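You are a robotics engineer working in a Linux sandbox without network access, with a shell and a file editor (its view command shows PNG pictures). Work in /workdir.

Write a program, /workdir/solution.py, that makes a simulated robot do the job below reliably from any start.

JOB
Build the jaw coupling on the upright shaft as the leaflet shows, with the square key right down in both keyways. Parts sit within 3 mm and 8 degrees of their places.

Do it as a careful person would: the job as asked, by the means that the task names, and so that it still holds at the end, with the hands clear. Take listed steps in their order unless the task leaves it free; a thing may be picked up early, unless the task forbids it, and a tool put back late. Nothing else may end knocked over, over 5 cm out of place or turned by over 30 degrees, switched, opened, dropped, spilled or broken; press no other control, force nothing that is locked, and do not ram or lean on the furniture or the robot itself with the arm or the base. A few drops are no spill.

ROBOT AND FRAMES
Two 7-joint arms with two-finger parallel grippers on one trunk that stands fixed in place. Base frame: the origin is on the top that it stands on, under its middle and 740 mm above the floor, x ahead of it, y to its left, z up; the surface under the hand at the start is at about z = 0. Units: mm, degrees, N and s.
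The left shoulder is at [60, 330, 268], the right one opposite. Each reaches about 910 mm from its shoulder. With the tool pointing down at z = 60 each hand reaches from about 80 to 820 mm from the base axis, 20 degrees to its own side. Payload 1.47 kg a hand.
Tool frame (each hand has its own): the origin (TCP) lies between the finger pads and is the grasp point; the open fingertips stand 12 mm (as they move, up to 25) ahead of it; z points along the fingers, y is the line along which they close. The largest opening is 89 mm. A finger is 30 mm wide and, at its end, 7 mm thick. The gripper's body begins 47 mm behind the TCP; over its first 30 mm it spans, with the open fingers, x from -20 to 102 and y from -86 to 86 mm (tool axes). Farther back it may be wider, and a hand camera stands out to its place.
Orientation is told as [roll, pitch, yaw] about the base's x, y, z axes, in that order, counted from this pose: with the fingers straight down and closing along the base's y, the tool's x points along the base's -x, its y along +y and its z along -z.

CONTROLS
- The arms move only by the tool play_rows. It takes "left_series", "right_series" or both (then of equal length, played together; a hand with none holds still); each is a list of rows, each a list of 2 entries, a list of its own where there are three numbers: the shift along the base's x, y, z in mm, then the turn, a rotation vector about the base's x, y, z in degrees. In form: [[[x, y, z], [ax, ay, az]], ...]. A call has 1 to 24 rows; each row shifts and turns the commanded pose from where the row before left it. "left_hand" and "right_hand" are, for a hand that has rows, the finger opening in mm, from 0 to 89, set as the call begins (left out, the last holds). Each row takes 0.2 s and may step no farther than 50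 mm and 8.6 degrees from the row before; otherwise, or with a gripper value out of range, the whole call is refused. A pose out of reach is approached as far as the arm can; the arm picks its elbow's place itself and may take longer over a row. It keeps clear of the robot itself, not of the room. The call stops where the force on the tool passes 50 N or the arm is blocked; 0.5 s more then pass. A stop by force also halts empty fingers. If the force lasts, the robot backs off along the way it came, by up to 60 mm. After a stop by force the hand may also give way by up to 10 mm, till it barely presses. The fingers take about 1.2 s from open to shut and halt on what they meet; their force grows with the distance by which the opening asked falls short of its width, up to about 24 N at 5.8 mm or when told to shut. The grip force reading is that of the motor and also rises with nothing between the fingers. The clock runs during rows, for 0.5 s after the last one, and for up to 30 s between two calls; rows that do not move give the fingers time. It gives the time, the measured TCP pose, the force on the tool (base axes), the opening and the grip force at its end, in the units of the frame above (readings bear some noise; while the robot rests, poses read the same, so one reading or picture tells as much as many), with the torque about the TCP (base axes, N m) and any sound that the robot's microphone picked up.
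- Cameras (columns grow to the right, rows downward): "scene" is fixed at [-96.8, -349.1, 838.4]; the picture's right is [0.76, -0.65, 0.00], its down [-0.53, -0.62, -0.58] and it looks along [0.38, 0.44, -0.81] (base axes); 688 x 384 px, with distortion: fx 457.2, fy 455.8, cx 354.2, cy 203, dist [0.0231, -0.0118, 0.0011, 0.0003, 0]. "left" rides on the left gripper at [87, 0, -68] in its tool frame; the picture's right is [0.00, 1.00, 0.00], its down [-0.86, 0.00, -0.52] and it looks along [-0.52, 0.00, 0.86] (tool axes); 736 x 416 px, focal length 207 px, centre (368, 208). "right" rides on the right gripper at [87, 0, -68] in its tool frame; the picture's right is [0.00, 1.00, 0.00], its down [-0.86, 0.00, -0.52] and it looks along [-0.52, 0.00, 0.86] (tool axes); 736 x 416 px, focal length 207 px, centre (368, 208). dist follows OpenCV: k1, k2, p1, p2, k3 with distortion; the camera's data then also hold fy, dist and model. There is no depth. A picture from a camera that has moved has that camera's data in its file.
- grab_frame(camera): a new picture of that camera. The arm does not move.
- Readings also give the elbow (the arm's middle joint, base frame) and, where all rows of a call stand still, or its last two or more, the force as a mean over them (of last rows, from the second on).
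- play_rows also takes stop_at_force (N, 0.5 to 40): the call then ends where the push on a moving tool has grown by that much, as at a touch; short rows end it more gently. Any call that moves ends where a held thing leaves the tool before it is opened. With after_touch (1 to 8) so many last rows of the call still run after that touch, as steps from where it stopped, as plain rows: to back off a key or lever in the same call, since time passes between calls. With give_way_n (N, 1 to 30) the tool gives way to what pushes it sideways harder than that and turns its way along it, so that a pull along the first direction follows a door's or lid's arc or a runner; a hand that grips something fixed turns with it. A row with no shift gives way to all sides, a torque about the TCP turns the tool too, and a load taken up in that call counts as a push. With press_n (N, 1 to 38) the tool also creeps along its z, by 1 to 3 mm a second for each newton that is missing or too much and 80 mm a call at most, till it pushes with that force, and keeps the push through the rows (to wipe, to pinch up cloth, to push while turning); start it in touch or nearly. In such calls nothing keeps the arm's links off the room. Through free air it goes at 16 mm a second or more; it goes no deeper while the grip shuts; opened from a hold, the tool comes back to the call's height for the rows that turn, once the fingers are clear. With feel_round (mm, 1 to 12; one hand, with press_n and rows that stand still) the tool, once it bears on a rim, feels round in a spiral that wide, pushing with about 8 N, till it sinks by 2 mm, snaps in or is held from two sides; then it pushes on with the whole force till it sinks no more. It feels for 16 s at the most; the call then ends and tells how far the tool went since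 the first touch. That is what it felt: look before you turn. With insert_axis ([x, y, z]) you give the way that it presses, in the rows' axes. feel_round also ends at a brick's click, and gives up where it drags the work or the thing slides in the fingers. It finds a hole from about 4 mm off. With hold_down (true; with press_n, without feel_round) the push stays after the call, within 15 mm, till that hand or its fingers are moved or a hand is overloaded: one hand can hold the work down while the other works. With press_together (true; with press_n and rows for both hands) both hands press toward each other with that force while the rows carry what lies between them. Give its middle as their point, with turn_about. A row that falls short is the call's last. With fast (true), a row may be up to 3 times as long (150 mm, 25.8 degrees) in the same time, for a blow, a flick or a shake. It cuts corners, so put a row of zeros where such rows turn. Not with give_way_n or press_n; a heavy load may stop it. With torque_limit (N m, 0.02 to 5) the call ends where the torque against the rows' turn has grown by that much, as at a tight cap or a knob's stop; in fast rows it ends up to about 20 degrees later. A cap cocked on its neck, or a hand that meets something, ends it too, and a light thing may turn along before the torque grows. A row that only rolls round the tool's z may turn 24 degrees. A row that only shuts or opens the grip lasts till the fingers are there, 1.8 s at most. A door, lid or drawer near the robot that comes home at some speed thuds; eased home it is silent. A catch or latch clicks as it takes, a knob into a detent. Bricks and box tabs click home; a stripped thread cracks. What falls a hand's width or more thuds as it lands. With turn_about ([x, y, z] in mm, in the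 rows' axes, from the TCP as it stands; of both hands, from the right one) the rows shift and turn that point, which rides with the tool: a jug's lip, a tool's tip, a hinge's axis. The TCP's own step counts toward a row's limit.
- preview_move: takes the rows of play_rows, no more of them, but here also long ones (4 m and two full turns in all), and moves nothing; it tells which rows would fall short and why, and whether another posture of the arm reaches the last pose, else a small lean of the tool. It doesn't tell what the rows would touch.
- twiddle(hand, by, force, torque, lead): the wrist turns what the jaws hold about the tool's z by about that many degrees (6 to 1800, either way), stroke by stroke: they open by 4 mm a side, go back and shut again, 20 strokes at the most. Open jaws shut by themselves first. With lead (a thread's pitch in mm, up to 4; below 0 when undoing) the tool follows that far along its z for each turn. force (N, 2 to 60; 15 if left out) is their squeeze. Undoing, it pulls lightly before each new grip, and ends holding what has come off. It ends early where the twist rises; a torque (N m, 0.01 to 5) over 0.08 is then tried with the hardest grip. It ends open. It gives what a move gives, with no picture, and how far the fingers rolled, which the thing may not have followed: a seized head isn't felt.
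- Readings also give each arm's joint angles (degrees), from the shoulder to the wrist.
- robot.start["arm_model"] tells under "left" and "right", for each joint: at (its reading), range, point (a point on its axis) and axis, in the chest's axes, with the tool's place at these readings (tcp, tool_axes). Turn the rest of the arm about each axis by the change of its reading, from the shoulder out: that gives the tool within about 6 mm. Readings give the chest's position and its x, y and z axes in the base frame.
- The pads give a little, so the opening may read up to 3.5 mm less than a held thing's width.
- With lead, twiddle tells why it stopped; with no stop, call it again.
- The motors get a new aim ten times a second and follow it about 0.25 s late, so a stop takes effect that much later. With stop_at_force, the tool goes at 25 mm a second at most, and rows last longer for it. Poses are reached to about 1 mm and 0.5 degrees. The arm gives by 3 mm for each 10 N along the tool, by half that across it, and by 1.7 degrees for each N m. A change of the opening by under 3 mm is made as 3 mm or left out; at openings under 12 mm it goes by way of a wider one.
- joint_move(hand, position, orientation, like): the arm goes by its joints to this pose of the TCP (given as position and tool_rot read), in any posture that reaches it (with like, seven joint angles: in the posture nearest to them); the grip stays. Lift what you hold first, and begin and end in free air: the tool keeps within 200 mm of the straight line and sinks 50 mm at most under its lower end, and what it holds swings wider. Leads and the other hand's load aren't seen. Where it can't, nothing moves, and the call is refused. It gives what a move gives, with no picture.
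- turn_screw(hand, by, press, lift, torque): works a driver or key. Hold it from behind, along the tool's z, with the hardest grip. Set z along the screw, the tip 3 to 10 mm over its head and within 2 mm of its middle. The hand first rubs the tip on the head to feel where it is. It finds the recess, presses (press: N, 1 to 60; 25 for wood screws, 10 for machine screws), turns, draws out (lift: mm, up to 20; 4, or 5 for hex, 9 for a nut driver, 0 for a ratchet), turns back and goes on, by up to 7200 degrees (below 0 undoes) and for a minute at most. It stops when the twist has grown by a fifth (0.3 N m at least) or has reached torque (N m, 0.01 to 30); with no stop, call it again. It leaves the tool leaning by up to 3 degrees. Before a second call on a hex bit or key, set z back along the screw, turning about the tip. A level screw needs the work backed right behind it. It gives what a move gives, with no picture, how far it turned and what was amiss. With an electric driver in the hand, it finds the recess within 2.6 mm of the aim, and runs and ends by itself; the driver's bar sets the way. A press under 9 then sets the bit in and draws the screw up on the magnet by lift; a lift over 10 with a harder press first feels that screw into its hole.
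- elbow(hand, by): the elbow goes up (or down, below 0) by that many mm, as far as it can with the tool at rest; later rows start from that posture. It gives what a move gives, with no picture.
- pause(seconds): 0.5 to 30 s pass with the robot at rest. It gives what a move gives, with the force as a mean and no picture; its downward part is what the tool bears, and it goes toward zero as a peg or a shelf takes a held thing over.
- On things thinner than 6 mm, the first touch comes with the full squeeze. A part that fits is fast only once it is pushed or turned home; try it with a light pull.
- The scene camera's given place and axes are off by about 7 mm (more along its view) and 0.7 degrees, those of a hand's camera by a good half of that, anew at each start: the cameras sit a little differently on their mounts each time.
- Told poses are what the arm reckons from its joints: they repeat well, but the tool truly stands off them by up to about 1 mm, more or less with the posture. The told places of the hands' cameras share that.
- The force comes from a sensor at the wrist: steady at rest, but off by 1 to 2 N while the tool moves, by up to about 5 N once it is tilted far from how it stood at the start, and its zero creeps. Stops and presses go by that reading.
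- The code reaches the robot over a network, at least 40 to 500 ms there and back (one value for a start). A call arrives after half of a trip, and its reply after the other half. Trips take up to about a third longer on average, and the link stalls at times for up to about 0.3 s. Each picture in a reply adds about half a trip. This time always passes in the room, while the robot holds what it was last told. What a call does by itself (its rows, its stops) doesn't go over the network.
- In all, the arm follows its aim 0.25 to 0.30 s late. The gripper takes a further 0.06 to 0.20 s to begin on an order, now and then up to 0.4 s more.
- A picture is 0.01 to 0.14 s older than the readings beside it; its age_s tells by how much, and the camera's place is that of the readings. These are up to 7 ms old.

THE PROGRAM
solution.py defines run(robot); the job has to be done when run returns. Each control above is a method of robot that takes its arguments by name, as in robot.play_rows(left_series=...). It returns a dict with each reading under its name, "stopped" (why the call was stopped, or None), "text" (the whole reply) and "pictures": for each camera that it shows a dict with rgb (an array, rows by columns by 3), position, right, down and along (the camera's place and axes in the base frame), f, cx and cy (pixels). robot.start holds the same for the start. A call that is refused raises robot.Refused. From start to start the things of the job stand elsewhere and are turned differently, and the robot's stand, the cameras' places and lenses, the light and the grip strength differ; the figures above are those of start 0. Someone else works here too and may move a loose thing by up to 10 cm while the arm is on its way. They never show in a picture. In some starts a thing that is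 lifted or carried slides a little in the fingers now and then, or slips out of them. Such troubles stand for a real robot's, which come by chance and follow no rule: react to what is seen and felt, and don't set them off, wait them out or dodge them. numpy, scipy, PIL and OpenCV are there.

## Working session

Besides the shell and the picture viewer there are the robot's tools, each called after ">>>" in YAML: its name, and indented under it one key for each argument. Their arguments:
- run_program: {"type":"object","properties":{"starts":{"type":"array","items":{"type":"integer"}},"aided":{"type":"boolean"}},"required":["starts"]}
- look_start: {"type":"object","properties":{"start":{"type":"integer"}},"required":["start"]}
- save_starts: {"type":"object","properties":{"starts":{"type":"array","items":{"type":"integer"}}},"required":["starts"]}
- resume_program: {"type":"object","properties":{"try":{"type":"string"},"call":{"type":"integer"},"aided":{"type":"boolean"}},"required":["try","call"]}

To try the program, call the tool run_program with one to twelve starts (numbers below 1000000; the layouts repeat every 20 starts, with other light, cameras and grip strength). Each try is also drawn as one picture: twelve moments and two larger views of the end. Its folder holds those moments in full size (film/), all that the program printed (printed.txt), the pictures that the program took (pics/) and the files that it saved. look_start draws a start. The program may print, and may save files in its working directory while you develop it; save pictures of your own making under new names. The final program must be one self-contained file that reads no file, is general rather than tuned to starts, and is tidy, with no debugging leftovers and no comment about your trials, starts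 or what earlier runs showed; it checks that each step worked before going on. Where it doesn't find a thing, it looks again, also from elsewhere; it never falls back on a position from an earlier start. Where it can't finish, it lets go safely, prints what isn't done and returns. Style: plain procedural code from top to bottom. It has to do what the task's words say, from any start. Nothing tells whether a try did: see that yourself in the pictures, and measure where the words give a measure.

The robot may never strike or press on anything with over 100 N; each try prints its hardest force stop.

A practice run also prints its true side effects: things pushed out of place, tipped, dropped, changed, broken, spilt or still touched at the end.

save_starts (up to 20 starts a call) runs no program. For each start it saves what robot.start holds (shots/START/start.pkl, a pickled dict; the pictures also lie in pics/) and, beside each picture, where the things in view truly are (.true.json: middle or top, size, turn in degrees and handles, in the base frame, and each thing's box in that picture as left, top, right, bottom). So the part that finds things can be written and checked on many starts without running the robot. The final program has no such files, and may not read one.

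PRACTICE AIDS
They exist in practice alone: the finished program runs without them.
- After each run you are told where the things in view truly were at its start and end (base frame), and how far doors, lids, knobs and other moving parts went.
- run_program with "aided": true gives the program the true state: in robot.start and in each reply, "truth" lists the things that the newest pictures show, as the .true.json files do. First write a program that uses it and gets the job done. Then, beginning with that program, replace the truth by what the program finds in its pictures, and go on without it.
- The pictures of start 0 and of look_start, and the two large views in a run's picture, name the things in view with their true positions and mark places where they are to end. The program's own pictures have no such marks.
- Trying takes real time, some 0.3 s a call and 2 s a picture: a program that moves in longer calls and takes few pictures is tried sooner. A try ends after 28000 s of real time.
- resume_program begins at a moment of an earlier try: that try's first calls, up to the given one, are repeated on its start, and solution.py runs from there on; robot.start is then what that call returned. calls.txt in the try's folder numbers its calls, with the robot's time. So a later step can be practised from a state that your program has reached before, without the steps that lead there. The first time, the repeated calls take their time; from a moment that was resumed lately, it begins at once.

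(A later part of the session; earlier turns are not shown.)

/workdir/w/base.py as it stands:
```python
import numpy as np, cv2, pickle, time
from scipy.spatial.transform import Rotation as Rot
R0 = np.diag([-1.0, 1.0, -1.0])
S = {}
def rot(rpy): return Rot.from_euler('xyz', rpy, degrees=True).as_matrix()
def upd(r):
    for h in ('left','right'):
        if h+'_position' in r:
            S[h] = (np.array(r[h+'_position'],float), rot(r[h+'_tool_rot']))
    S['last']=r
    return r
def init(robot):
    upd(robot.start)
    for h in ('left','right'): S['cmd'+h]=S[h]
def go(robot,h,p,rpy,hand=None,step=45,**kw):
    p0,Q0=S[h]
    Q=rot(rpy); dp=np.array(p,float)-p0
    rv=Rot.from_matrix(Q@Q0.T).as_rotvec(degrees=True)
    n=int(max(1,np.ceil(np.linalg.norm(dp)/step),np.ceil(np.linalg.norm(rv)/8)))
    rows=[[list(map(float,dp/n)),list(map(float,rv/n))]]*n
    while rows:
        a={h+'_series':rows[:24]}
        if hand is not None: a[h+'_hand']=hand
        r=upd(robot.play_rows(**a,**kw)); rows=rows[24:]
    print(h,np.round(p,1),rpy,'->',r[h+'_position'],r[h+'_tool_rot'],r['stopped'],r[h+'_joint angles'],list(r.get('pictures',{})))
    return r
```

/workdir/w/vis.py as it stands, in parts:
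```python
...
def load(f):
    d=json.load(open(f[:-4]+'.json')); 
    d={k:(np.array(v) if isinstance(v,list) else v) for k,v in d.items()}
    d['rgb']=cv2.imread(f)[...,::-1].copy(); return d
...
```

```bash
cd /workdir && python3 -c "
import sys; sys.path.insert(0,'/workdir/w')
from vis import *
import pickle
T={}
for i in range(40):
    d={}
    for c in ['scene','left','right']:
        for o in json.load(open(f'shots/{i}/pics/000_{c}.true.json'))['things']: d[o['name']]=o
    T[i]=d
    if i<20: continue
    s=pickle.load(open(f'shots/{i}/start.pkl','rb'))
    kb=d['key block']['centre']
    print(i,'kb',kb[:2],' | '.join(f\"{k.split()[0]} {int(o['centre'][0])},{int(o['centre'][1])},{int(o['yaw'])}\"+(' TILT' if o['tilt'] else '') for k,o in sorted(d.items()) if k!='key block'), s['left_position'],s['right_position'])
pickle.dump(T,open('w/truth0.pkl','wb'))
for i in range(20):
    s=pickle.load(open(f'shots/{i}/start.pkl','rb'))
    print(i,s['left_joint angles'],s['right_joint angles'])
"
```

```text
20 kb [405.0, 250.0] black 213,-101,-114 | brass 454,42,77 | grey 283,237,49 | leaflet 656,44,-95 | red 231,-211,-164 | square 456,163,145 [354.3, 167.1, 336.5] [371.8, -123.4, 306.9]
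21 kb [355.0, -100.0] black 384,-581,82 | brass 180,-374,-7 | grey 135,-192,-79 | leaflet 624,-336,-91 | red 301,-395,140 | square 235,-135,77 [462.4, -8.6, 319.6] [68.3, -730.1, 355.9]
22 kb [405.0, 50.0] black 343,-270,74 | brass 328,75,146 | grey 345,226,67 | leaflet 621,-128,-87 | red 438,-186,-123 | square 252,-13,-145 [369.1, 128.2, 359.2] [339.9, -195.4, 362.8]
23 kb [355.0, 100.0] black 211,-257,105 | brass 98,-42,164 | grey 183,270,69 | leaflet 581,-21,-97 | red 397,-21,56 | square 393,183,-24 [345.0, 184.9, 371.9] [376.6, -106.8, 325.4]
24 kb [405.0, 150.0] black 470,-233,-60 | brass 285,122,-95 | grey 211,143,-5 | leaflet 637,57,-96 | red 179,-152,102 | square 492,219,176 [341.1, 193.1, 386.3] [373.5, -119.1, 320.6]
25 kb [355.0, -100.0] black 409,-474,-55 | brass 247,16,4 | grey 434,-205,46 | red 266,-403,171 | square 476,-46,33 [318.9, -31.3, 387.7] [372.4, -527.8, 321.6]
26 kb [405.0, 50.0] black 338,-239,-139 | brass 477,-93,46 | grey 467,206,109 | leaflet 643,-43,-89 | red 141,13,163 | square 292,9,-157 [376.9, 106.6, 355.2] [426.2, -271.9, 296.0]
27 kb [305.0, -50.0] black 79,-201,136 | brass 127,-26,-2 | grey 314,104,-23 | leaflet 489,-187,-78 | red 256,-490,-55 | square 153,-85,67 [463.1, -10.5, 291.5] [343.0, -363.9, 352.1]
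28 kb [405.0, 150.0] black 250,-114,97 | brass 469,-68,78 | grey 315,126,30 | leaflet 656,-68,-84 | red 368,-161,-136 | square 500,160,-95 [349.8, 177.0, 377.3] [356.6, -161.5, 331.3]
29 kb [405.0, 150.0] black 182,-175,-160 | brass 466,70,-16 | grey 215,75,-93 | leaflet 687,90,-99 | red 465,-160,1 | square 483,125,67 [360.6, 152.8, 376.3] [411.9, -211.3, 318.5]
30 kb [355.0, 200.0] black 355,-121,-180 | brass 143,56,-152 | grey 416,-2,-150 | leaflet 643,137,-95 | red 440,-254,71 | square 408,265,-96 [371.5, 123.4, 310.7] [373.6, -119.0, 348.5]
31 kb [405.0, 250.0] black 449,12,53 | brass 227,5,34 | grey 228,248,2 | red 303,-224,122 | square 435,130,152 [380.6, 263.1, 381.7] [379.5, -97.4, 341.8]
32 kb [405.0, 50.0] black 210,-116,22 | brass 472,-139,-86 | grey 371,181,-49 | leaflet 651,-201,-103 | red 407,-261,-134 | square 257,51,149 [386.0, 67.4, 303.9] [340.7, -192.6, 373.9]
33 kb [405.0, 150.0] black 420,-172,57 | brass 472,-58,-57 | grey 346,226,-103 | leaflet 680,-78,-97 | red 364,-274,-71 | square 351,162,98 [354.4, 166.3, 340.1] [352.5, -170.5, 340.5]
34 kb [405.0, 50.0] black 281,-243,1 | brass 478,-67,4 | grey 410,170,-22 | leaflet 693,-198,-84 | red 208,-147,83 | square 441,-4,115 [372.0, 122.2, 300.4] [342.8, -189.9, 342.4]
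35 kb [405.0, -100.0] black 475,-215,-155 | brass 214,-291,-115 | grey 237,-140,2 | leaflet 685,-310,-82 | red 493,-475,8 | square 450,-141,-164 [463.2, -3.6, 323.6] [385.5, -398.1, 293.8]
36 kb [289.0, 145.0] black 216,-286,49 | brass 307,-162,-118 | grey 493,238,-21 | leaflet 629,-36,-83 | red 176,15,-10 | square 306,176,-54 [439.8, 146.2, 296.7] [358.3, -157.6, 351.3]
37 kb [405.0, 150.0] black 321,-134,-35 | brass 265,153,8 | grey 145,88,56 | leaflet 706,50,-94 | red 449,-180,-80 | square 254,12,102 TILT [433.9, 162.0, 294.1] [362.7, -146.2, 342.2]
38 kb [355.0, 100.0] black 473,-151,22 | brass 294,115,-147 | grey 110,-4,76 | leaflet 656,-68,-84 | red 218,-192,-132 | square 414,149,107 [374.0, 113.8, 369.8] [395.2, -241.6, 280.1]
39 kb [405.0, 150.0] black 179,-59,-36 | brass 354,-122,-17 | grey 322,201,-64 | leaflet 614,-93,-87 | red 283,-162,-76 | square 470,205,133 [407.0, 220.1, 310.5] [420.3, -193.2, 299.8]
0 [52.1, -33.9, -18.1, 126.1, -10.2, 86.6, -142.7] [62.8, -24.4, -23.3, 112.3, -9.4, 90.4, -138.5]
1 [35.2, 12.0, 7.5, 92.0, -1.7, 76.1, -137.1] [-83.8, -15.3, -4.2, 114.5, -1.1, 80.6, 92.3]
2 [13.1, 3.6, 16.3, 93.8, -1.1, 82.6, -150.5] [61.9, -42.5, -24.3, 124.7, -16.1, 94.9, -137.8]
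3 [61.0, -31.3, -23.3, 121.0, -11.8, 88.3, -138.7] [55.6, -19.2, -17.0, 110.8, -5.7, 87.6, -140.6]
4 [63.5, -24.7, -24.2, 118.3, -9.7, 84.5, -137.9] [56.0, -21.7, -18.7, 123.9, -7.0, 76.9, -139.8]
5 [48.2, 5.9, 2.1, 99.3, -0.2, 74.7, -129.8] [-56.1, -39.2, 27.8, 120.7, 17.2, 94.8, 147.6]
6 [49.8, -17.7, -12.5, 123.2, -3.9, 74.1, -141.0] [62.1, -37.3, -24.6, 124.4, -14.6, 90.3, -138.0]
7 [42.9, -5.7, 10.5, 96.8, 1.0, 88.8, -126.6] [-60.8, -20.4, 22.7, 109.1, 7.7, 89.8, 140.7]
8 [61.3, -28.3, -23.2, 120.0, -10.8, 86.5, -138.8] [91.8, -45.0, -53.4, 116.9, -34.7, 93.2, -134.1]
9 [38.7, -18.7, -15.1, 121.0, -5.0, 77.2, -154.6] [63.0, -34.4, -25.0, 122.6, -13.8, 89.2, -137.8]
10 [38.6, -19.0, -15.5, 125.1, -5.2, 73.3, -154.5] [65.2, -27.9, -25.5, 117.4, -11.6, 88.1, -137.3]
11 [52.9, -28.1, -42.4, 126.7, -19.1, 75.6, -161.0] [56.7, -18.0, -17.6, 110.3, -5.4, 86.9, -139.8]
12 [38.8, -16.9, -3.2, 107.9, -0.9, 89.0, -144.2] [62.1, -35.0, -24.6, 124.0, -13.8, 88.7, -138.1]
13 [39.1, -17.1, -14.8, 120.3, -4.4, 76.4, -153.9] [77.2, -37.7, -45.7, 126.7, -26.3, 82.5, -138.1]
14 [39.9, -12.3, -1.2, 115.4, -0.3, 76.9, -141.2] [79.1, -35.5, -47.5, 126.5, -25.7, 80.3, -137.8]
15 [24.8, 9.2, 16.4, 93.1, -2.6, 78.1, -138.4] [-66.5, -22.7, 32.6, 117.7, 12.1, 81.9, 142.3]
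16 [60.9, -28.0, -22.6, 117.0, -10.4, 89.2, -139.2] [58.4, -25.7, -20.6, 116.2, -8.8, 88.0, -139.9]
17 [50.1, -18.3, -13.0, 124.3, -4.2, 73.7, -141.1] [61.8, -24.3, -22.6, 113.0, -9.1, 89.6, -138.8]
18 [38.2, -16.4, -2.1, 112.4, -0.8, 84.0, -144.1] [63.5, -38.1, -24.9, 121.0, -15.0, 94.2, -137.5]
19 [61.4, -26.7, -24.0, 125.9, -10.6, 79.0, -138.2] [80.7, -31.7, -47.2, 121.0, -22.9, 82.3, -138.6]
```

```bash
cd /workdir && cat > w/kin.py <<'EOF'
import numpy as np, pickle
from scipy.spatial.transform import Rotation as Rot
def fk(m,q):
    R=np.eye(3);t=np.zeros(3);pts=[];axs=[]
    for a,p,q0,qi in zip(m['axis'],m['point'],m['at'],q):
        a=np.array(a);p=np.array(p)
        pts.append(R@p+t);axs.append(R@a)
        Q=Rot.from_rotvec(a/np.linalg.norm(a)*(qi-q0),degrees=True).as_matrix()
        t=R@(p-Q@p)+t;R=R@Q
    return R@np.array(m['tcp'])+t,R@np.array(m['tool_axes']).T,np.array(pts),np.array(axs)
if __name__=='__main__':
    np.set_printoptions(precision=2,suppress=True)
    for i in (0,7):
      s=pickle.load(open(f'shots/{i}/start.pkl','rb'))
      for h in ('left','right'):
        for x in fk(s['arm_model'][h],np.zeros(7)): print(x.tolist() if 0 else str(x).replace('\n',''))
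EOF
python3 w/kin.py
cat w/base.py > solution.py; cat >> solution.py <<'EOF'
def run(robot):
    init(robot)
    h='left'
    def rd(r,tag=''):
        upd(r); print(tag,r['time_s'],r[h+'_position'],r[h+'_tool_rot'],r[h+'_contact_force'],r[h+'_width'],r[h+'_gripper_force'],r['stopped'],r[h+'_joint angles']); return r
    def rows(*d,**k):
        return rd(robot.play_rows(**{h+'_series':[[list(map(float,x[:3])),list(map(float,x[3:])) or [0,0,0]] for x in d]},**k),str(d[0])+'x%d'%len(d))
    r=rd(robot.joint_move(hand=h,position=[420,400,150],orientation=[0,0,180],like=[-11,-20,0,130,0,60,-11]),'jm')
    print(r['text'])
    rd(robot.pause(seconds=1),'pause')
    for i in range(2): rows([0,0,0])
    for i in range(4): rows([0.3,0,0])
    for i in range(4): rows([-0.3,0,0])
    for i in range(3): rows([0,0.5,0])
    for i in range(3): rows([0,-0.5,0])
    for i in range(3): rows([0,0,0,0,0,0.3])
    rows([0,0,-20],[0,0,-20]); rd(robot.pause(seconds=1),'pause'); rows([0,0,0])
    rows([0,0,-20],[0,0,-20],[0,0,0],[0,0,0]); rd(robot.pause(seconds=1),'pause')
    rows([0,0,-30])
    for w in (89,70,58,38,20,8,0):
        rows(*[[0,0,0]]*2,left_hand=w)
        robot.grab_frame(camera=h)
        r=rows(*[[0,0,-2]]*20,stop_at_force=4)
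        rd(robot.pause(seconds=0.5),'pause')
        rows([0,0,40-S[h][0][2]])
    print(r['text'])
    rows([0,0,50],[0,0,50],[0,0,50])
    r=rd(robot.joint_move(hand=h,position=[338,100,200],orientation=[0,0,90],like=[40,-20,0,130,0,60,-50]),'jm')
    r=rd(robot.joint_move(hand=h,position=[338,100,200],orientation=[0,0,-90],like=[40,-20,0,130,0,60,130]),'jm')
    rows(*[[0,0,0,0,0,-24]]*8)
    rows(*[[0,20,0]]*8)
    print(robot.preview_move(left_series=[[[-300,-260,-150],[0,0,0]]])['text'])
EOF
```

```text
[-41.   329.98 882.29]
[[-1. -0.  0.] [ 0. -1. -0.] [ 0.  0.  1.]]
[[ 60.   330.     0.  ] [ 60.   330.     0.  ] [ 60.   330.   293.03] [112.52 330.03 293.02] [ 35.01 329.96 635.48] [ 35.01 329.96 635.48] [-40.98 330.   732.48]]
[[ 0.  0. -1.] [ 0.  1.  0.] [ 0.  0. -1.] [ 0.  1.  0.] [ 0.  0. -1.] [ 0.  1.  0.] [-0.  0. -1.]]
[ -41.14 -330.04  882.26]
[[-1.  0. -0.] [-0. -1.  0.] [-0.  0.  1.]]
[[  60.   -330.      0.  ] [  60.   -330.      0.  ] [  59.96 -329.95  293.  ] [ 112.52 -329.96  292.99] [  34.93 -330.02  635.46] [  34.93 -330.02  635.46] [ -41.09 -330.03  732.46]]
[[ 0.  0.  1.] [ 0.  1.  0.] [-0.  0.  1.] [-0.  1. -0.] [-0.  0.  1.] [-0.  1. -0.] [-0.  0.  1.]]
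[-41.1  330.04 882.38]
[[-1. -0. -0.] [ 0. -1.  0.] [-0.  0.  1.]]
[[ 60.   330.     0.  ] [ 60.   330.     0.  ] [ 59.92 330.   293.05] [112.49 330.05 293.03] [ 34.9  330.06 635.55] [ 34.9  330.06 635.55] [-41.09 330.03 732.58]]
[[ 0.  0. -1.] [ 0.  1.  0.] [ 0. -0. -1.] [ 0.  1. -0.] [ 0. -0. -1.] [ 0.  1. -0.] [ 0. -0. -1.]]
[ -41.02 -329.98  882.34]
[[-1. -0. -0.] [ 0. -1.  0.] [-0.  0.  1.]]
[[  60.   -330.      0.  ] [  60.   -330.      0.  ] [  59.98 -330.04  293.02] [ 112.51 -330.02  293.02] [  34.94 -330.03  635.49] [  34.94 -330.03  635.49] [ -41.03 -330.01  732.54]]
[[ 0.  0.  1.] [ 0.  1.  0.] [ 0. -0.  1.] [-0.  1.  0.] [-0. -0.  1.] [ 0.  1.  0.] [-0.  0.  1.]]
```

>>> run_program:
  starts: [0]

```text
start 0: the program ran to its end; ended at 85 s after 68 calls; force stops 0; side effects: none; picture: runs/005_start0/film.png
truly, at the start (base frame, mm): brass spacer middle [454.0, 42.0, 5.0], turned 77.0 degrees; grey jaw hub middle [283.0, 237.0, 19.0], turned 49.0 degrees; square key middle [456.0, 163.0, 13.0], turned 145.0 degrees; red spider middle [231.0, -210.0, 7.0], turned -164.0 degrees; black jaw hub middle [213.0, -101.0, 19.0], turned -114.0 degrees; key block middle [405.0, 250.0, 6.0], turned -90.0 degrees; leaflet middle [656.0, 44.0, 133.0], turned -95.0 degrees
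truly, at the end (base frame, mm): brass spacer middle [454.0, 42.0, 5.0], turned 77.0 degrees; grey jaw hub middle [283.0, 237.0, 19.0], turned 49.0 degrees; square key middle [456.0, 163.0, 13.0], turned 145.0 degrees; red spider middle [231.0, -210.0, 7.0], turned -164.0 degrees; black jaw hub middle [213.0, -101.0, 19.0], turned -114.0 degrees; key block middle [405.0, 250.0, 6.0], turned -90.0 degrees; leaflet middle [656.0, 44.0, 133.0], turned -95.0 degrees
.0] 7.9 0.0 None [-9.3, 2.9, -1.7, 150.5, 0.0, 26.4, -10.0]
[0, 0, 0]x2 68.5 [419.7, 400.4, 39.8] [-0.1, 0.2, -179.0] [0.1, 0.1, 0.0] 0.0 19.6 None [-9.3, 2.9, -1.7, 150.5, 0.0, 26.4, -10.0]
[0, 0, -2]x20 71.2 [419.9, 400.2, 23.9] [-0.1, 0.2, -179.0] [-0.3, -0.1, 0.6] 0.0 19.7 stopped in row 10 (left hand): the force on the tool changed by as much as was asked; the commanded pose now lies on the row's line, as far along as the tool got [-9.3, 6.0, -1.6, 150.6, 0.3, 23.2, -10.2]
pause 72.3 [419.9, 400.2, 23.9] [-0.1, 0.2, -179.0] [-0.1, -0.1, 0.3] 0.0 19.3 None [-9.3, 6.0, -1.6, 150.6, 0.3, 23.2, -10.2]
[0, 0, np.float64(16.1)]x1 73.1 [419.9, 399.3, 40.1] [-0.1, 0.2, -179.0] [0.0, -0.3, -0.6] 0.0 19.7 None [-9.2, 2.8, -1.7, 150.6, 0.0, 26.4, -9.9]
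time_s: 71.2
left_position: [419.9, 400.2, 23.9]
left_tool_rot: [-0.1, 0.2, -179.0]
left_contact_force: [-0.3, -0.1, 0.6]
left_moment: [0.01, -0.03, 0.0]
left_width: 0.0
left_gripper_force: 19.7
left_joint angles: [-9.3, 6.0, -1.6, 150.6, 0.3, 23.2, -10.2]
left_elbow: [141.0, 345.0, 554.1]
right_position: [365.5, -141.6, 386.0]
right_tool_rot: [0.0, 0.1, -0.2]
right_contact_force: [-0.1, 0.0, -0.1]
right_moment: [0.01, -0.03, 0.0]
right_width: 88.9
right_gripper_force: 0.0
right_joint angles: [62.8, -24.4, -23.3, 112.3, -9.4, 90.4, -138.5]
right_elbow: [43.0, -408.0, 555.0]
left joints allow a turn about the tool's z of: [170.0, -190.0]
chest position: [0.0, -0.0, 268.2]
chest axes: [[1.0, 0.0, 0.0], [0.0, 1.0, 0.0], [0.0, 0.0, 1.0]]
stopped in row 10 (left hand): the force on the tool changed by as much as was asked; the commanded pose now lies on the row's line, as far along as the tool got
[0, 0, 50]x3 74.4 [420.0, 399.8, 189.9] [-0.2, 0.4, -178.9] [-0.1, 0.2, -0.4] 0.0 19.0 None [-9.1, -17.6, -1.7, 141.5, -0.8, 55.6, -9.2]
jm 76.4 [338.3, 99.7, 199.5] [0.0, -0.3, 89.9] [0.0, -0.1, -0.2] 0.0 19.7 None [45.2, -19.0, -5.1, 140.9, -2.2, 58.3, -48.6]
jm 80.7 [337.9, 100.2, 200.4] [0.0, 0.0, -89.9] [-0.1, 0.0, -0.2] 0.0 19.4 None [26.8, -19.8, 12.0, 141.1, 4.7, 58.4, 125.8]
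[0, 0, 0, 0, 0, -24]x8 83.0 [338.0, 100.2, 200.0] [-0.1, -0.2, 78.1] [-0.2, 0.1, -0.1] 0.0 19.5 None [56.1, -20.0, -15.4, 141.1, -6.4, 58.4, -57.0]
[0, 20, 0]x8 85.2 [337.2, 260.2, 199.6] [-0.1, -0.1, 78.1] [-0.3, 0.1, -0.1] 0.0 19.3 None [43.5, -40.2, -26.3, 152.9, -18.5, 65.3, -71.2]
left hand would fall short: row 1 (row 1: the arm would meet the robot's body; short by 37.0 mm and 0.0 degrees; no clear posture reaches the last pose from here)
```

```bash
cd /workdir && cat $(ls -d runs/* | tail -1)/printed.txt | grep -v '^right_\|^chest'
```

```text
jm 3.4 [420.2, 400.6, 149.6] [-0.1, 0.1, -179.8] [0.0, -0.1, 0.1] 88.9 0.1 None [-9.8, -13.6, -1.2, 145.0, -0.5, 48.4, -10.4]
time_s: 3.4
left_position: [420.2, 400.6, 149.6]
left_tool_rot: [-0.1, 0.1, -179.8]
left_contact_force: [0.0, -0.1, 0.1]
left_moment: [0.02, -0.01, 0.0]
left_width: 88.9
left_gripper_force: 0.1
left_joint angles: [-9.8, -13.6, -1.2, 145.0, -0.5, 48.4, -10.4]
left_elbow: [42.0, 328.0, 565.0]
pause 5.0 [420.3, 400.3, 149.9] [-0.1, 0.1, -179.9] [-0.1, -0.1, 0.1] 88.9 0.1 None [-9.7, -13.6, -1.2, 145.0, -0.5, 48.4, -10.5]
[0, 0, 0]x1 5.8 [420.3, 400.3, 149.9] [-0.1, 0.1, -179.9] [-0.2, -0.4, -0.1] 88.9 0.1 None [-9.7, -13.6, -1.2, 145.0, -0.5, 48.4, -10.5]
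[0, 0, 0]x1 6.7 [420.3, 400.3, 149.9] [-0.1, 0.1, -179.9] [-0.3, -0.1, 0.0] 88.9 0.0 None [-9.7, -13.6, -1.2, 145.0, -0.5, 48.4, -10.5]
[0.3, 0, 0]x1 7.5 [420.3, 400.3, 149.9] [-0.1, 0.1, -179.9] [-0.1, -0.1, -0.1] 88.9 0.2 None [-9.7, -13.6, -1.2, 145.0, -0.5, 48.4, -10.5]
[0.3, 0, 0]x1 8.3 [420.7, 399.7, 149.8] [-0.1, 0.1, -179.9] [-0.1, -0.1, 0.0] 88.9 0.1 None [-9.7, -13.5, -1.2, 144.9, -0.5, 48.4, -10.4]
[0.3, 0, 0]x1 9.2 [420.7, 399.7, 149.7] [-0.1, 0.1, -179.9] [0.0, -0.2, -0.2] 88.9 0.1 None [-9.7, -13.5, -1.2, 144.9, -0.5, 48.4, -10.4]
[0.3, 0, 0]x1 10.0 [420.7, 399.7, 149.8] [-0.1, 0.1, -179.9] [0.0, 0.0, 0.1] 88.9 0.1 None [-9.7, -13.5, -1.2, 144.9, -0.5, 48.4, -10.4]
[-0.3, 0, 0]x1 10.8 [420.7, 399.7, 149.8] [-0.1, 0.1, -179.9] [-0.1, 0.0, 0.0] 88.9 0.2 None [-9.7, -13.5, -1.2, 144.9, -0.5, 48.4, -10.4]
[-0.3, 0, 0]x1 11.7 [420.7, 399.7, 149.8] [-0.1, 0.1, -179.9] [-0.1, 0.0, 0.0] 88.9 0.2 None [-9.7, -13.5, -1.2, 144.9, -0.5, 48.4, -10.4]
[-0.3, 0, 0]x1 12.5 [420.1, 400.4, 149.8] [-0.1, 0.1, -179.9] [-0.1, -0.2, -0.1] 88.9 0.0 None [-9.7, -13.6, -1.2, 145.0, -0.5, 48.4, -10.5]
[-0.3, 0, 0]x1 13.3 [420.2, 400.3, 149.8] [-0.1, 0.1, -179.9] [-0.2, -0.1, -0.1] 88.9 0.1 None [-9.7, -13.6, -1.2, 145.0, -0.5, 48.4, -10.5]
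[0, 0.5, 0]x1 14.2 [420.2, 400.3, 149.8] [-0.1, 0.1, -179.9] [-0.1, -0.1, -0.1] 88.9 0.2 None [-9.7, -13.6, -1.2, 145.0, -0.5, 48.4, -10.5]
[0, 0.5, 0]x1 15.0 [420.2, 400.3, 149.8] [-0.1, 0.1, -179.9] [-0.3, -0.1, -0.1] 88.9 0.1 None [-9.7, -13.6, -1.2, 145.0, -0.5, 48.4, -10.5]
[0, 0.5, 0]x1 15.9 [420.0, 401.8, 149.9] [-0.1, 0.1, -179.9] [-0.1, -0.2, 0.1] 88.9 0.0 None [-9.8, -13.5, -1.4, 145.0, -0.6, 48.4, -10.7]
[0, -0.5, 0]x1 16.7 [420.0, 401.7, 149.9] [-0.1, 0.1, -179.9] [-0.1, -0.2, -0.1] 88.9 0.2 None [-9.8, -13.5, -1.4, 145.0, -0.6, 48.4, -10.7]
[0, -0.5, 0]x1 17.5 [420.1, 400.2, 149.8] [-0.1, 0.1, -179.9] [-0.1, -0.2, 0.0] 88.9 0.0 None [-9.7, -13.6, -1.2, 145.0, -0.6, 48.4, -10.5]
[0, -0.5, 0]x1 18.4 [420.1, 400.2, 149.9] [-0.1, 0.1, -179.9] [-0.2, -0.1, 0.1] 88.9 0.1 None [-9.7, -13.6, -1.2, 145.0, -0.6, 48.4, -10.5]
[0, 0, 0, 0, 0, 0.3]x1 19.3 [420.1, 400.2, 149.8] [-0.1, 0.1, -179.9] [-0.2, -0.3, -0.2] 88.9 0.1 None [-9.7, -13.6, -1.2, 145.0, -0.6, 48.4, -10.5]
[0, 0, 0, 0, 0, 0.3]x1 20.1 [420.1, 400.2, 149.8] [-0.1, 0.1, -179.4] [-0.1, -0.2, -0.2] 88.9 0.1 None [-9.8, -13.6, -1.2, 145.0, -0.5, 48.4, -10.0]
[0, 0, 0, 0, 0, 0.3]x1 20.9 [420.1, 400.2, 149.8] [-0.1, 0.1, -179.4] [-0.2, 0.0, -0.1] 88.9 0.1 None [-9.8, -13.6, -1.2, 145.0, -0.5, 48.4, -10.0]
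[0, 0, -20]x2 22.0 [419.9, 400.4, 109.8] [-0.1, -0.1, -178.9] [0.0, 0.0, -0.2] 88.9 0.0 None [-9.8, -8.5, -1.3, 147.7, -0.4, 40.8, -9.6]
pause 23.6 [420.0, 400.3, 110.2] [-0.1, 0.0, -178.9] [-0.1, 0.0, -0.2] 88.9 0.1 None [-9.8, -8.6, -1.3, 147.8, -0.4, 40.8, -9.6]
[0, 0, 0]x1 24.4 [419.9, 400.3, 110.2] [-0.1, 0.0, -178.9] [0.0, -0.1, -0.2] 88.9 0.0 None [-9.8, -8.6, -1.3, 147.8, -0.4, 40.8, -9.6]
[0, 0, -20]x4 25.8 [420.2, 399.9, 70.1] [-0.1, 0.0, -178.9] [0.2, 0.0, -0.1] 88.9 0.0 None [-9.6, -2.4, -1.3, 149.7, -0.2, 32.7, -9.7]
pause 27.4 [420.0, 399.9, 70.0] [-0.1, 0.0, -178.9] [-0.1, -0.1, 0.1] 88.9 0.1 None [-9.6, -2.4, -1.3, 149.7, -0.2, 32.7, -9.7]
[0, 0, -30]x1 28.4 [419.2, 399.7, 39.5] [0.0, -0.1, -178.9] [-0.1, -0.1, -0.1] 88.9 0.1 None [-9.6, 2.9, -1.4, 150.4, 0.0, 26.7, -9.9]
[0, 0, 0]x2 29.4 [419.5, 399.8, 40.0] [-0.1, 0.0, -178.9] [0.1, -0.2, 0.0] 88.9 0.1 None [-9.6, 2.9, -1.4, 150.4, 0.0, 26.7, -9.9]
[0, 0, -2]x20 33.5 [420.1, 400.1, 11.7] [0.0, 0.0, -178.9] [0.2, 0.0, 0.2] 88.9 0.0 stopped in row 16 (left hand): the force on the tool changed by as much as was asked; the commanded pose now lies on the row's line, as far along as the tool got [-9.6, 8.5, -1.3, 150.4, 0.5, 21.1, -10.3]
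pause 34.5 [419.9, 400.1, 11.7] [0.0, 0.0, -178.9] [0.2, -0.2, 0.3] 88.9 0.0 None [-9.6, 8.4, -1.3, 150.5, 0.5, 21.1, -10.3]
[0, 0, np.float64(28.3)]x1 35.4 [420.0, 400.0, 40.2] [-0.1, 0.1, -179.0] [0.2, -0.4, -0.1] 88.9 0.2 None [-9.5, 2.9, -1.5, 150.4, 0.0, 26.6, -9.9]
[0, 0, 0]x2 36.9 [420.2, 400.2, 40.3] [-0.1, 0.1, -178.9] [0.3, -0.3, -0.4] 70.0 0.0 None [-9.5, 3.0, -1.5, 150.3, 0.0, 26.6, -9.9]
[0, 0, -2]x20 40.2 [420.2, 400.4, 18.4] [0.0, 0.0, -178.9] [-0.1, 0.0, 0.7] 70.0 0.2 stopped in row 13 (left hand): the force on the tool changed by as much as was asked; the commanded pose now lies on the row's line, as far along as the tool got [-9.6, 7.2, -1.4, 150.4, 0.5, 22.4, -10.3]
pause 41.3 [420.1, 400.4, 18.4] [0.0, 0.1, -178.9] [0.3, 0.0, 0.2] 70.0 0.1 None [-9.6, 7.2, -1.4, 150.4, 0.4, 22.3, -10.2]
[0, 0, np.float64(21.6)]x1 42.1 [420.1, 400.1, 39.8] [-0.1, 0.1, -178.9] [0.2, -0.4, 0.2] 70.0 0.0 None [-9.5, 2.9, -1.5, 150.5, 0.0, 26.5, -10.0]
[0, 0, 0]x2 43.6 [420.2, 400.2, 39.7] [-0.1, 0.1, -178.9] [-0.1, -0.3, 0.1] 58.1 0.1 None [-9.5, 3.0, -1.5, 150.4, 0.0, 26.5, -10.0]
[0, 0, -2]x20 46.7 [420.0, 400.3, 21.1] [0.0, 0.1, -178.9] [-0.1, -0.2, 0.5] 58.1 0.5 stopped in row 12 (left hand): the force on the tool changed by as much as was asked; the commanded pose now lies on the row's line, as far along as the tool got [-9.5, 6.6, -1.5, 150.5, 0.4, 22.8, -10.3]
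pause 47.8 [420.0, 400.3, 21.1] [0.0, 0.1, -178.9] [0.0, 0.2, 0.5] 58.1 0.2 None [-9.5, 6.6, -1.5, 150.5, 0.4, 22.8, -10.2]
[0, 0, np.float64(18.9)]x1 48.6 [418.8, 399.9, 39.8] [-0.1, 0.1, -179.0] [-0.1, -0.1, -0.2] 58.1 0.2 None [-9.4, 2.7, -1.6, 150.7, 0.0, 26.5, -10.0]
[0, 0, 0]x2 50.0 [419.3, 400.0, 40.1] [-0.1, 0.1, -178.9] [-0.1, -0.2, -0.2] 38.1 0.1 None [-9.4, 2.8, -1.6, 150.5, 0.0, 26.5, -10.0]
[0, 0, -2]x20 52.9 [419.8, 400.0, 24.0] [0.0, 0.1, -179.0] [-0.1, 0.0, 0.6] 38.1 0.5 stopped in row 11 (left hand): the force on the tool changed by as much as was asked; the commanded pose now lies on the row's line, as far along as the tool got [-9.4, 6.0, -1.5, 150.6, 0.3, 23.3, -10.2]
pause 54.0 [419.7, 400.0, 24.0] [-0.1, 0.1, -178.9] [-0.1, 0.0, 0.5] 38.1 0.0 None [-9.4, 6.0, -1.5, 150.6, 0.3, 23.3, -10.2]
[0, 0, np.float64(16.0)]x1 54.8 [419.7, 400.1, 39.8] [-0.1, 0.2, -179.0] [-0.1, -0.3, -0.1] 38.1 0.1 None [-9.4, 2.9, -1.6, 150.5, 0.0, 26.4, -10.0]
[0, 0, 0]x2 56.5 [419.6, 400.1, 39.8] [-0.1, 0.1, -179.0] [-0.2, -0.1, -0.2] 20.0 0.1 None [-9.4, 2.9, -1.6, 150.5, 0.0, 26.4, -10.0]
[0, 0, -2]x20 59.1 [419.7, 400.1, 24.8] [-0.1, 0.1, -179.0] [0.0, -0.2, 0.5] 20.0 0.1 stopped in row 9 (left hand): the force on the tool changed by as much as was asked; the commanded pose now lies on the row's line, as far along as the tool got [-9.4, 5.8, -1.6, 150.6, 0.3, 23.5, -10.2]
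pause 60.2 [419.7, 400.1, 24.8] [-0.1, 0.1, -179.0] [0.2, -0.3, 0.5] 20.0 0.0 None [-9.4, 5.8, -1.6, 150.6, 0.3, 23.5, -10.2]
[0, 0, np.float64(15.2)]x1 61.1 [419.5, 400.0, 39.7] [-0.1, 0.2, -179.0] [-0.1, 0.1, -0.4] 20.0 0.1 None [-9.3, 2.9, -1.6, 150.6, 0.0, 26.3, -10.0]
[0, 0, 0]x2 62.3 [419.6, 400.1, 39.7] [-0.1, 0.2, -179.0] [-0.1, 0.1, -0.1] 7.9 0.1 None [-9.3, 2.9, -1.6, 150.6, 0.0, 26.3, -10.0]
[0, 0, -2]x20 65.1 [419.9, 400.0, 24.4] [-0.1, 0.1, -179.0] [-0.1, -0.1, 0.7] 7.9 0.1 stopped in row 10 (left hand): the force on the tool changed by as much as was asked; the commanded pose now lies on the row's line, as far along as the tool got [-9.3, 5.8, -1.6, 150.6, 0.3, 23.4, -10.2]
pause 66.2 [419.9, 400.0, 24.5] [-0.1, 0.2, -179.0] [0.2, -0.1, 0.3] 7.9 0.0 None [-9.3, 5.8, -1.6, 150.7, 0.3, 23.3, -10.2]
[0, 0, np.float64(15.5)]x1 67.0 [419.8, 400.3, 39.9] [-0.1, 0.2, -179.0] [-0.2, 0.2, 0.0] 7.9 0.0 None [-9.3, 2.9, -1.7, 150.5, 0.0, 26.4, -10.0]
[0, 0, 0]x2 68.5 [419.7, 400.4, 39.8] [-0.1, 0.2, -179.0] [0.1, 0.1, 0.0] 0.0 19.6 None [-9.3, 2.9, -1.7, 150.5, 0.0, 26.4, -10.0]
[0, 0, -2]x20 71.2 [419.9, 400.2, 23.9] [-0.1, 0.2, -179.0] [-0.3, -0.1, 0.6] 0.0 19.7 stopped in row 10 (left hand): the force on the tool changed by as much as was asked; the commanded pose now lies on the row's line, as far along as the tool got [-9.3, 6.0, -1.6, 150.6, 0.3, 23.2, -10.2]
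pause 72.3 [419.9, 400.2, 23.9] [-0.1, 0.2, -179.0] [-0.1, -0.1, 0.3] 0.0 19.3 None [-9.3, 6.0, -1.6, 150.6, 0.3, 23.2, -10.2]
[0, 0, np.float64(16.1)]x1 73.1 [419.9, 399.3, 40.1] [-0.1, 0.2, -179.0] [0.0, -0.3, -0.6] 0.0 19.7 None [-9.2, 2.8, -1.7, 150.6, 0.0, 26.4, -9.9]
time_s: 71.2
left_position: [419.9, 400.2, 23.9]
left_tool_rot: [-0.1, 0.2, -179.0]
left_contact_force: [-0.3, -0.1, 0.6]
left_moment: [0.01, -0.03, 0.0]
left_width: 0.0
left_gripper_force: 19.7
left_joint angles: [-9.3, 6.0, -1.6, 150.6, 0.3, 23.2, -10.2]
left_elbow: [141.0, 345.0, 554.1]
left joints allow a turn about the tool's z of: [170.0, -190.0]
stopped in row 10 (left hand): the force on the tool changed by as much as was asked; the commanded pose now lies on the row's line, as far along as the tool got
[0, 0, 50]x3 74.4 [420.0, 399.8, 189.9] [-0.2, 0.4, -178.9] [-0.1, 0.2, -0.4] 0.0 19.0 None [-9.1, -17.6, -1.7, 141.5, -0.8, 55.6, -9.2]
jm 76.4 [338.3, 99.7, 199.5] [0.0, -0.3, 89.9] [0.0, -0.1, -0.2] 0.0 19.7 None [45.2, -19.0, -5.1, 140.9, -2.2, 58.3, -48.6]
jm 80.7 [337.9, 100.2, 200.4] [0.0, 0.0, -89.9] [-0.1, 0.0, -0.2] 0.0 19.4 None [26.8, -19.8, 12.0, 141.1, 4.7, 58.4, 125.8]
[0, 0, 0, 0, 0, -24]x8 83.0 [338.0, 100.2, 200.0] [-0.1, -0.2, 78.1] [-0.2, 0.1, -0.1] 0.0 19.5 None [56.1, -20.0, -15.4, 141.1, -6.4, 58.4, -57.0]
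[0, 20, 0]x8 85.2 [337.2, 260.2, 199.6] [-0.1, -0.1, 78.1] [-0.3, 0.1, -0.1] 0.0 19.3 None [43.5, -40.2, -26.3, 152.9, -18.5, 65.3, -71.2]
left hand would fall short: row 1 (row 1: the arm would meet the robot's body; short by 37.0 mm and 0.0 degrees; no clear posture reaches the last pose from here)
```

```bash
cd /workdir && mkdir -p src && cat > src/10_arm.py <<'EOF'
import numpy as np, cv2, pickle, time
from scipy.spatial.transform import Rotation as Rot
HANDS=('left','right')
DOWN = np.diag([-1.0, 1.0, -1.0])
def wrap(a,period=360.): return (a+period/2)%period-period/2
def tool_axes(yaw,pitch=0.): return Rot.from_euler('xyz',[0,pitch,yaw],degrees=True).as_matrix()@DOWN
W={}
def note(r):
    for h in HANDS:
        if h+'_position' in r:
            W[h].update(pos=np.array(r[h+'_position'],float),axes=Rot.from_euler('xyz',r[h+'_tool_rot'],degrees=True).as_matrix()@DOWN,joints=np.array(r[h+'_joint angles']),width=r[h+'_width'],force=np.array(r[h+'_contact_force']))
    return r
def init(robot):
    W['robot']=robot
    for h in HANDS:
        m=robot.start['arm_model'][h]
        W[h]=dict(shoulder=np.array(m['point'][0])+robot.start['chest position'],sense=np.sign(m['axis'][0][2]))
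    note(robot.start)
    for h in HANDS: W[h].update(aim=W[h]['pos'],aim_axes=W[h]['axes'])
def polar(h,p):
    d=np.array(p[:2])-W[h]['shoulder'][:2]; return np.hypot(*d),np.degrees(np.arctan2(d[1],d[0]))
def twist_of(h,p,yaw): return wrap(yaw-180-polar(h,p)[1])
def attitude(axes):
    e=Rot.from_matrix(axes@DOWN).as_euler('xyz',degrees=True); return e[2],e[1]
def rows_to(h,poses):
    p0,A0=W[h]['aim'],W[h]['aim_axes'];rows=[]
    for p,A in poses:
        rows.append([(p-p0).tolist(),Rot.from_matrix(A@A0.T).as_rotvec(degrees=True).tolist()]);p0,A0=p,A
    return rows
def play(h,poses,**k):
    for i in range(0,len(poses),24):
        part=poses[i:i+24]
        r=note(W['robot'].play_rows(**{h+'_series':rows_to(h,part)},**k))
        W[h].update(aim=part[-1][0],aim_axes=part[-1][1])
        if r['stopped'] or np.linalg.norm(W[h]['pos']-W[h]['aim'])>5:
            print('STOP',r['stopped'],W[h]['pos'],W[h]['aim'], [l for l in r['text'].split('\n') if 'short' in l])
            W[h].update(aim=W[h]['pos'],aim_axes=W[h]['axes']); break
    return r
def arc(h,p,yaw,pitch=0.,step=40.,turn=8.,start=None):
    a=W[h];p=np.array(p,float)
    p0,A0=start or (a['aim'],a['aim_axes'])
    y0,t0=attitude(A0);r0,az0=polar(h,p0);r1,az1=polar(h,p)
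    w0=twist_of(h,p0,y0)
    if not start: w0=-a['sense']*a['joints'][6]+wrap(w0+a['sense']*a['joints'][6])
    w1=twist_of(h,p,yaw)
    n=int(np.ceil(max(1,np.linalg.norm([r1-r0,np.radians(az1-az0)*max(r0,r1),p[2]-p0[2]])/step,np.hypot(w1+az1-w0-az0,pitch-t0)/turn)))
    out=[]
    for r,az,z,w,t in np.linspace([r0,az0,p0[2],w0,t0],[r1,az1,p[2],w1,pitch],n+1)[1:]:
        out.append((np.array([a['shoulder'][0]+r*np.cos(np.radians(az)),a['shoulder'][1]+r*np.sin(np.radians(az)),z]),tool_axes(w+az+180,t)))
    return out
def swing(h,p,yaw,pitch=0.,**k): return play(h,arc(h,p,yaw,pitch),**k)
def square_up(h):
    a=W[h];yaw,pitch=attitude(a['aim_axes']);q=a['joints']
    like=[a['sense']*polar(h,a['aim'])[1],q[1],0,q[3],0,q[5],-a['sense']*twist_of(h,a['aim'],yaw)]
    try: note(W['robot'].joint_move(hand=h,position=a['aim'].tolist(),orientation=[0,pitch,yaw],like=[float(v) for v in like]))
    except W['robot'].Refused as e: print('refused',e)
def shot(h):
    return W['robot'].grab_frame(camera=h)['pictures'][h]
def park(h):
    s=W[h]['shoulder'];side=np.sign(s[1])
    swing(h,[s[0]+130,s[1]+side*330,300],180+side*68); square_up(h)
EOF
cat src/10_arm.py > solution.py; cat >> solution.py <<'EOF'
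def run(robot):
    init(robot)
    park('right');park('left')
    print(W['left']['joints'],W['right']['joints'])
    for h in HANDS:
        swing(h,[330,100 if h=='left' else -100,280],180);square_up(h)
        print(h,W[h]['joints'])
        for p in [(180,-374),(135,-192),(79,-201),(98,-42),(110,-4),(127,-26),(153,-85),(183,270),(228,248),(214,-291),(266,-403),(256,-490),(238,-200),(145,88),(216,-286),(211,-257)]:
            out=[]
            for tw in (-90,0,90):
                yaw=tw+180+polar(h,p)[1]
                r,az=polar(h,p)
                zz=130 if r>650 else 200
                P=arc(h,[p[0],p[1],zz],yaw,step=100,turn=25)
                P.append((np.array([p[0],p[1],27.]),P[-1][1]))
                t=robot.preview_move(**{h+'_series':rows_to(h,P)})['text']
                out.append('ok' if 'short' not in t else f'[{len(P)}]'+t.split('fall short:')[-1][:95])
            print(h,p,int(r),out if r<740 else '')
        park(h)
EOF
```

```text
(no output)
```

>>> run_program:
  starts: [0]

```text
start 0: the program ran to its end; ended at 53 s after 110 calls; force stops 0; side effects: none; picture: runs/006_start0/film.png
truly, at the start (base frame, mm): brass spacer middle [454.0, 42.0, 5.0], turned 77.0 degrees; grey jaw hub middle [283.0, 237.0, 19.0], turned 49.0 degrees; square key middle [456.0, 163.0, 13.0], turned 145.0 degrees; red spider middle [231.0, -210.0, 7.0], turned -164.0 degrees; black jaw hub middle [213.0, -101.0, 19.0], turned -114.0 degrees; key block middle [405.0, 250.0, 6.0], turned -90.0 degrees; leaflet middle [656.0, 44.0, 133.0], turned -95.0 degrees
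truly, at the end (base frame, mm): brass spacer middle [454.0, 42.0, 5.0], turned 77.0 degrees; grey jaw hub middle [283.0, 237.0, 19.0], turned 49.0 degrees; square key middle [456.0, 163.0, 13.0], turned 145.0 degrees; red spider middle [231.0, -210.0, 7.0], turned -164.0 degrees; black jaw hub middle [213.0, -101.0, 19.0], turned -114.0 degrees
he shoulder); short by 83.0 mm and 0.0 degrees; ', "[8] row 7, 8 (row 7: the arm would meet the robot's body; short by 28.0 mm and 18.0 degrees; no cl"]
right (98, -42) 290 ['ok', "[5] row 5 (row 5: the arm would meet the robot's body; short by 34.0 mm and 0.0 degrees; no clear ", "[8] row 8 (row 8: the arm would meet the robot's body; short by 61.0 mm and 0.0 degrees; no clear "]
right (110, -4) 329 ['ok', "[5] row 5 (row 5: the arm would meet the robot's body; short by 27.0 mm and 0.0 degrees; no clear ", "[8] row 8 (row 8: the arm would meet the robot's body; short by 59.0 mm and 0.0 degrees; no clear "]
right (127, -26) 311 ['ok', 'ok', 'ok']
right (153, -85) 262 ['ok', 'ok', 'ok']
right (183, 270) 612 ['[6] row 5, 6 (row 5: the arm would meet the other arm; short by 64.0 mm and 1.0 degrees; no clear ', '[6] row 5, 6 (row 5: the arm would meet the other arm; short by 68.0 mm and 11.0 degrees; no clear', '[8] row 6, 7, 8 (row 6: the arm would meet the other arm; short by 49.0 mm and 18.0 degrees; no cl']
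right (228, 248) 601 ['[6] row 5, 6 (row 5: the arm would meet the other arm; short by 16.0 mm and 1.0 degrees; another p', '[6] row 5, 6 (row 5: the arm would meet the other arm; short by 25.0 mm and 4.0 degrees; another p', '[8] row 6, 7, 8 (row 6: the arm would meet the other arm; short by 6.0 mm and 2.0 degrees; another']
right (214, -291) 158 ['[5] row 5 (row 5: joint 2, 4 at its end (1 is at the shoulder); short by 43.0 mm and 0.0 degrees; ', '[4] row 4 (row 4: joint 2, 4 at its end (1 is at the shoulder); short by 43.0 mm and 0.0 degrees; ', '[6] row 6 (row 6: joint 2, 4 at its end (1 is at the shoulder); short by 43.0 mm and 0.0 degrees; ']
right (266, -403) 218 ['ok', 'ok', 'ok']
right (256, -490) 253 ['ok', 'ok', 'ok']
right (238, -200) 220 ['ok', 'ok', 'ok']
right (145, 88) 426 ['ok', 'ok', 'ok']
right (216, -286) 162 ['[4] row 4 (row 4: joint 2, 4 at its end (1 is at the shoulder); short by 33.0 mm and 0.0 degrees; ', '[4] row 4 (row 4: joint 2, 4 at its end (1 is at the shoulder); short by 33.0 mm and 0.0 degrees; ', '[6] row 6 (row 6: joint 2, 4 at its end (1 is at the shoulder); short by 33.0 mm and 0.0 degrees; ']
right (211, -257) 167 ['[4] row 4 (row 4: joint 2, 4 at its end (1 is at the shoulder); short by 28.0 mm and 0.0 degrees; ', '[4] row 4 (row 4: joint 2, 4 at its end (1 is at the shoulder); short by 28.0 mm and 0.0 degrees; ', '[6] row 6 (row 6: joint 2, 4 at its end (1 is at the shoulder); short by 28.0 mm and 0.0 degrees; ']
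```

```bash
cd /workdir; cat $(ls -d runs/* | tail -1)/printed.txt | sed 's/the arm would meet/meets/g; s/degrees/d/g; s/the robot.s //g' | head -19 | cut -c1-260
```

```text
[-63.7 -24.3  -4.  128.5  -1.6  75.8   1. ] [-63.6 -24.4  -4.  128.8  -1.8  75.5   1. ]
left [ 50.4 -24.3  -8.4 131.6  -3.7  72.4  44. ]
left (180, -374) 714 ['[8] row 7, 8 (row 7: meets the other arm; short by 85.0 mm and 23.0 d; no clear', '[8] row 7, 8 (row 7: meets the other arm; short by 85.0 mm and 11.0 d; no clear', '[8] row 6, 7, 8 (row 6: meets the other arm; short by 20.0 mm and 0.0 d
left (135, -192) 527 ['[8] row 6, 7, 8 (row 6: meets the other arm; short by 35.0 mm and 15.0 d; no cl', '[6] row 5, 6 (row 5: meets the other arm; short by 43.0 mm and 8.0 d; no clear ', '[6] row 5, 6 (row 5: meets the other arm; short by 45.0 mm and 1.0 d; n
left (79, -201) 531 ['[9] row 6, 7, 8, 9 (row 6: meets the other arm; short by 27.0 mm and 11.0 d; no', '[6] row 5, 6 (row 5: meets the other arm; short by 93.0 mm and 18.0 d; no clear', '[6] row 4, 5, 6 (row 4: meets the other arm; short by 10.0 mm and 0.0 d;
left (98, -42) 373 ['ok', 'ok', 'ok']
left (110, -4) 337 ["[8] row 8 (row 8: meets body; short by 47.0 mm and 0.0 d; no clear ", "[5] row 5 (row 5: meets body; short by 26.0 mm and 0.0 d; no clear ", 'ok']
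left (127, -26) 362 ['ok', 'ok', 'ok']
left (153, -85) 425 ['ok', 'ok', 'ok']
left (183, 270) 136 ["[6] row 5, 6 (row 5: meets body; short by 16.0 mm and 8.0 d; no cle", '[4] row 4 (row 4: joint 2, 4 at its end (1 is at the shoulder); short by 76.0 mm and 0.0 d; ', "[4] row 3, 4 (row 3: meets body; short by 23.0 mm and 6.0 d; no cle"]
left (228, 248) 186 ['ok', 'ok', 'ok']
left (214, -291) 639 ['[8] row 6, 7, 8 (row 6: meets the other arm; short by 26.0 mm and 9.0 d; no cle', '[6] row 5, 6 (row 5: meets the other arm; short by 81.0 mm and 13.0 d; no clear', '[6] row 5, 6 (row 5: meets the other arm; short by 44.0 mm and 1.0 d; n
left (266, -403) 761 
left (256, -490) 843 
left (238, -200) 559 ['[8] row 7, 8 (row 7: meets the other arm; short by 33.0 mm and 15.0 d; another ', 'ok', 'ok']
left (145, 88) 256 ['ok', 'ok', 'ok']
left (216, -286) 635 ['[8] row 6, 7, 8 (row 6: meets the other arm; short by 25.0 mm and 9.0 d; no cle', '[6] row 5, 6 (row 5: meets the other arm; short by 77.0 mm and 13.0 d; no clear', '[6] row 5, 6 (row 5: meets the other arm; short by 40.0 mm and 1.0 d; n
left (211, -257) 606 ['[8] row 6, 7, 8 (row 6: meets the other arm; short by 27.0 mm and 10.0 d; no cl', '[6] row 5, 6 (row 5: meets the other arm; short by 65.0 mm and 12.0 d; no clear', '[6] row 5, 6 (row 5: meets the other arm; short by 36.0 mm and 1.0 d; n
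right [ 49.9 -24.2  -7.9 131.7  -3.5  72.3  43.7]
```

```bash
cd /workdir && cat src/10_arm.py > solution.py; cat >> solution.py <<'EOF'
def run(robot):
    init(robot)
    D={}
    def view(h,name,p,yaw,pitch=0,back=0):
        p=np.array(p,float); p[:2]-=back*tool_axes(yaw)[:2,0]
        swing(h,p,yaw,pitch); robot.pause(seconds=0.5)
        c=shot(h); c.update(tool=(W[h]['pos'],W[h]['axes']),width=W[h]['width'],hand=h)
        D.setdefault(name,[]).append(c)
    park('right')
    h='left'
    s=(338,100)
    swing(h,[*s,250],150);square_up(h)
    for yaw in (30,90,150,210,270):
        view(h,'base',[*s,150],yaw)
        view(h,'base',[*s,135],yaw,back=60)
        view(h,'base',[*s,200],yaw,back=20)
        swing(h,[*s,200],yaw);square_up(h)
    view(h,'base',[338,130,125],90,-25)
    swing(h,[*s,200],180);square_up(h)
    for name,s,z in (('grey',(283,237),75),('key',(456,163),60),('spacer',(454,42),50)):
        swing(h,[*s,200],180);square_up(h)
        for yaw in ((90,130,170,210,250) if name=='grey' else (60,100,140,220,260)):
            swing(h,[*s,140],yaw)
            view(h,name,[*s,z+25 if name=='grey' else z],yaw)
            view(h,name,[*s,z+45],yaw,back=0 if name!='grey' else -20)
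            if name!='grey': view(h,name,[*s,z+55],yaw,back=50)
            swing(h,[*s,140],yaw)
    swing(h,[400,200,300],180);park(h)
    h='right'
    for name,s,z in (('black',(213,-101),70),('spider',(231,-210),65)):
        swing(h,[*s,200],180);square_up(h)
        for yaw in (130,180,230,280,320):
            swing(h,[*s,150],yaw)
            view(h,name,[*s,z+10],yaw)
            view(h,name,[*s,z+30],yaw,back=25)
            swing(h,[*s,150],yaw)
    s=(338,100)
    swing(h,[300,0,250],180);square_up(h)
    for yaw in (120,180,240,300,350):
        view(h,'baseR',[*s,150],yaw)
        view(h,'baseR',[*s,135],yaw,back=60)
        swing(h,[*s,200],yaw);square_up(h)
    pickle.dump(D,open('geo.pkl','wb'))
EOF
```

```text
(no output)
```

>>> run_program:
  starts: [0]

```text
start 0: the program ran to its end; ended at 364 s after 350 calls; force stops 0; side effects: none; picture: runs/007_start0/film.png
truly, at the start (base frame, mm): brass spacer middle [454.0, 42.0, 5.0], turned 77.0 degrees; grey jaw hub middle [283.0, 237.0, 19.0], turned 49.0 degrees; square key middle [456.0, 163.0, 13.0], turned 145.0 degrees; red spider middle [231.0, -210.0, 7.0], turned -164.0 degrees; black jaw hub middle [213.0, -101.0, 19.0], turned -114.0 degrees; key block middle [405.0, 250.0, 6.0], turned -90.0 degrees; leaflet middle [656.0, 44.0, 133.0], turned -95.0 degrees
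truly, at the end (base frame, mm): brass spacer middle [454.0, 42.0, 5.0], turned 77.0 degrees; grey jaw hub middle [283.0, 237.0, 19.0], turned 49.0 degrees; square key middle [456.0, 163.0, 13.0], turned 145.0 degrees; red spider middle [231.0, -210.0, 7.0], turned -164.0 degrees; black jaw hub middle [213.0, -101.0, 19.0], turned -114.0 degrees; key block middle [405.0, 250.0, 6.0], turned -90.0 degrees; leaflet middle [656.0, 44.0, 133.0], turned -95.0 degrees
```

```bash
cd /workdir; ls $(ls -d runs/* | tail -1); df -h /workdir | tail -1
```

```text
calls.txt
film
film.png
geo.pkl
pics
printed.txt
solution.py
/dev/vda        252G  1.7G   80G   3% /
```

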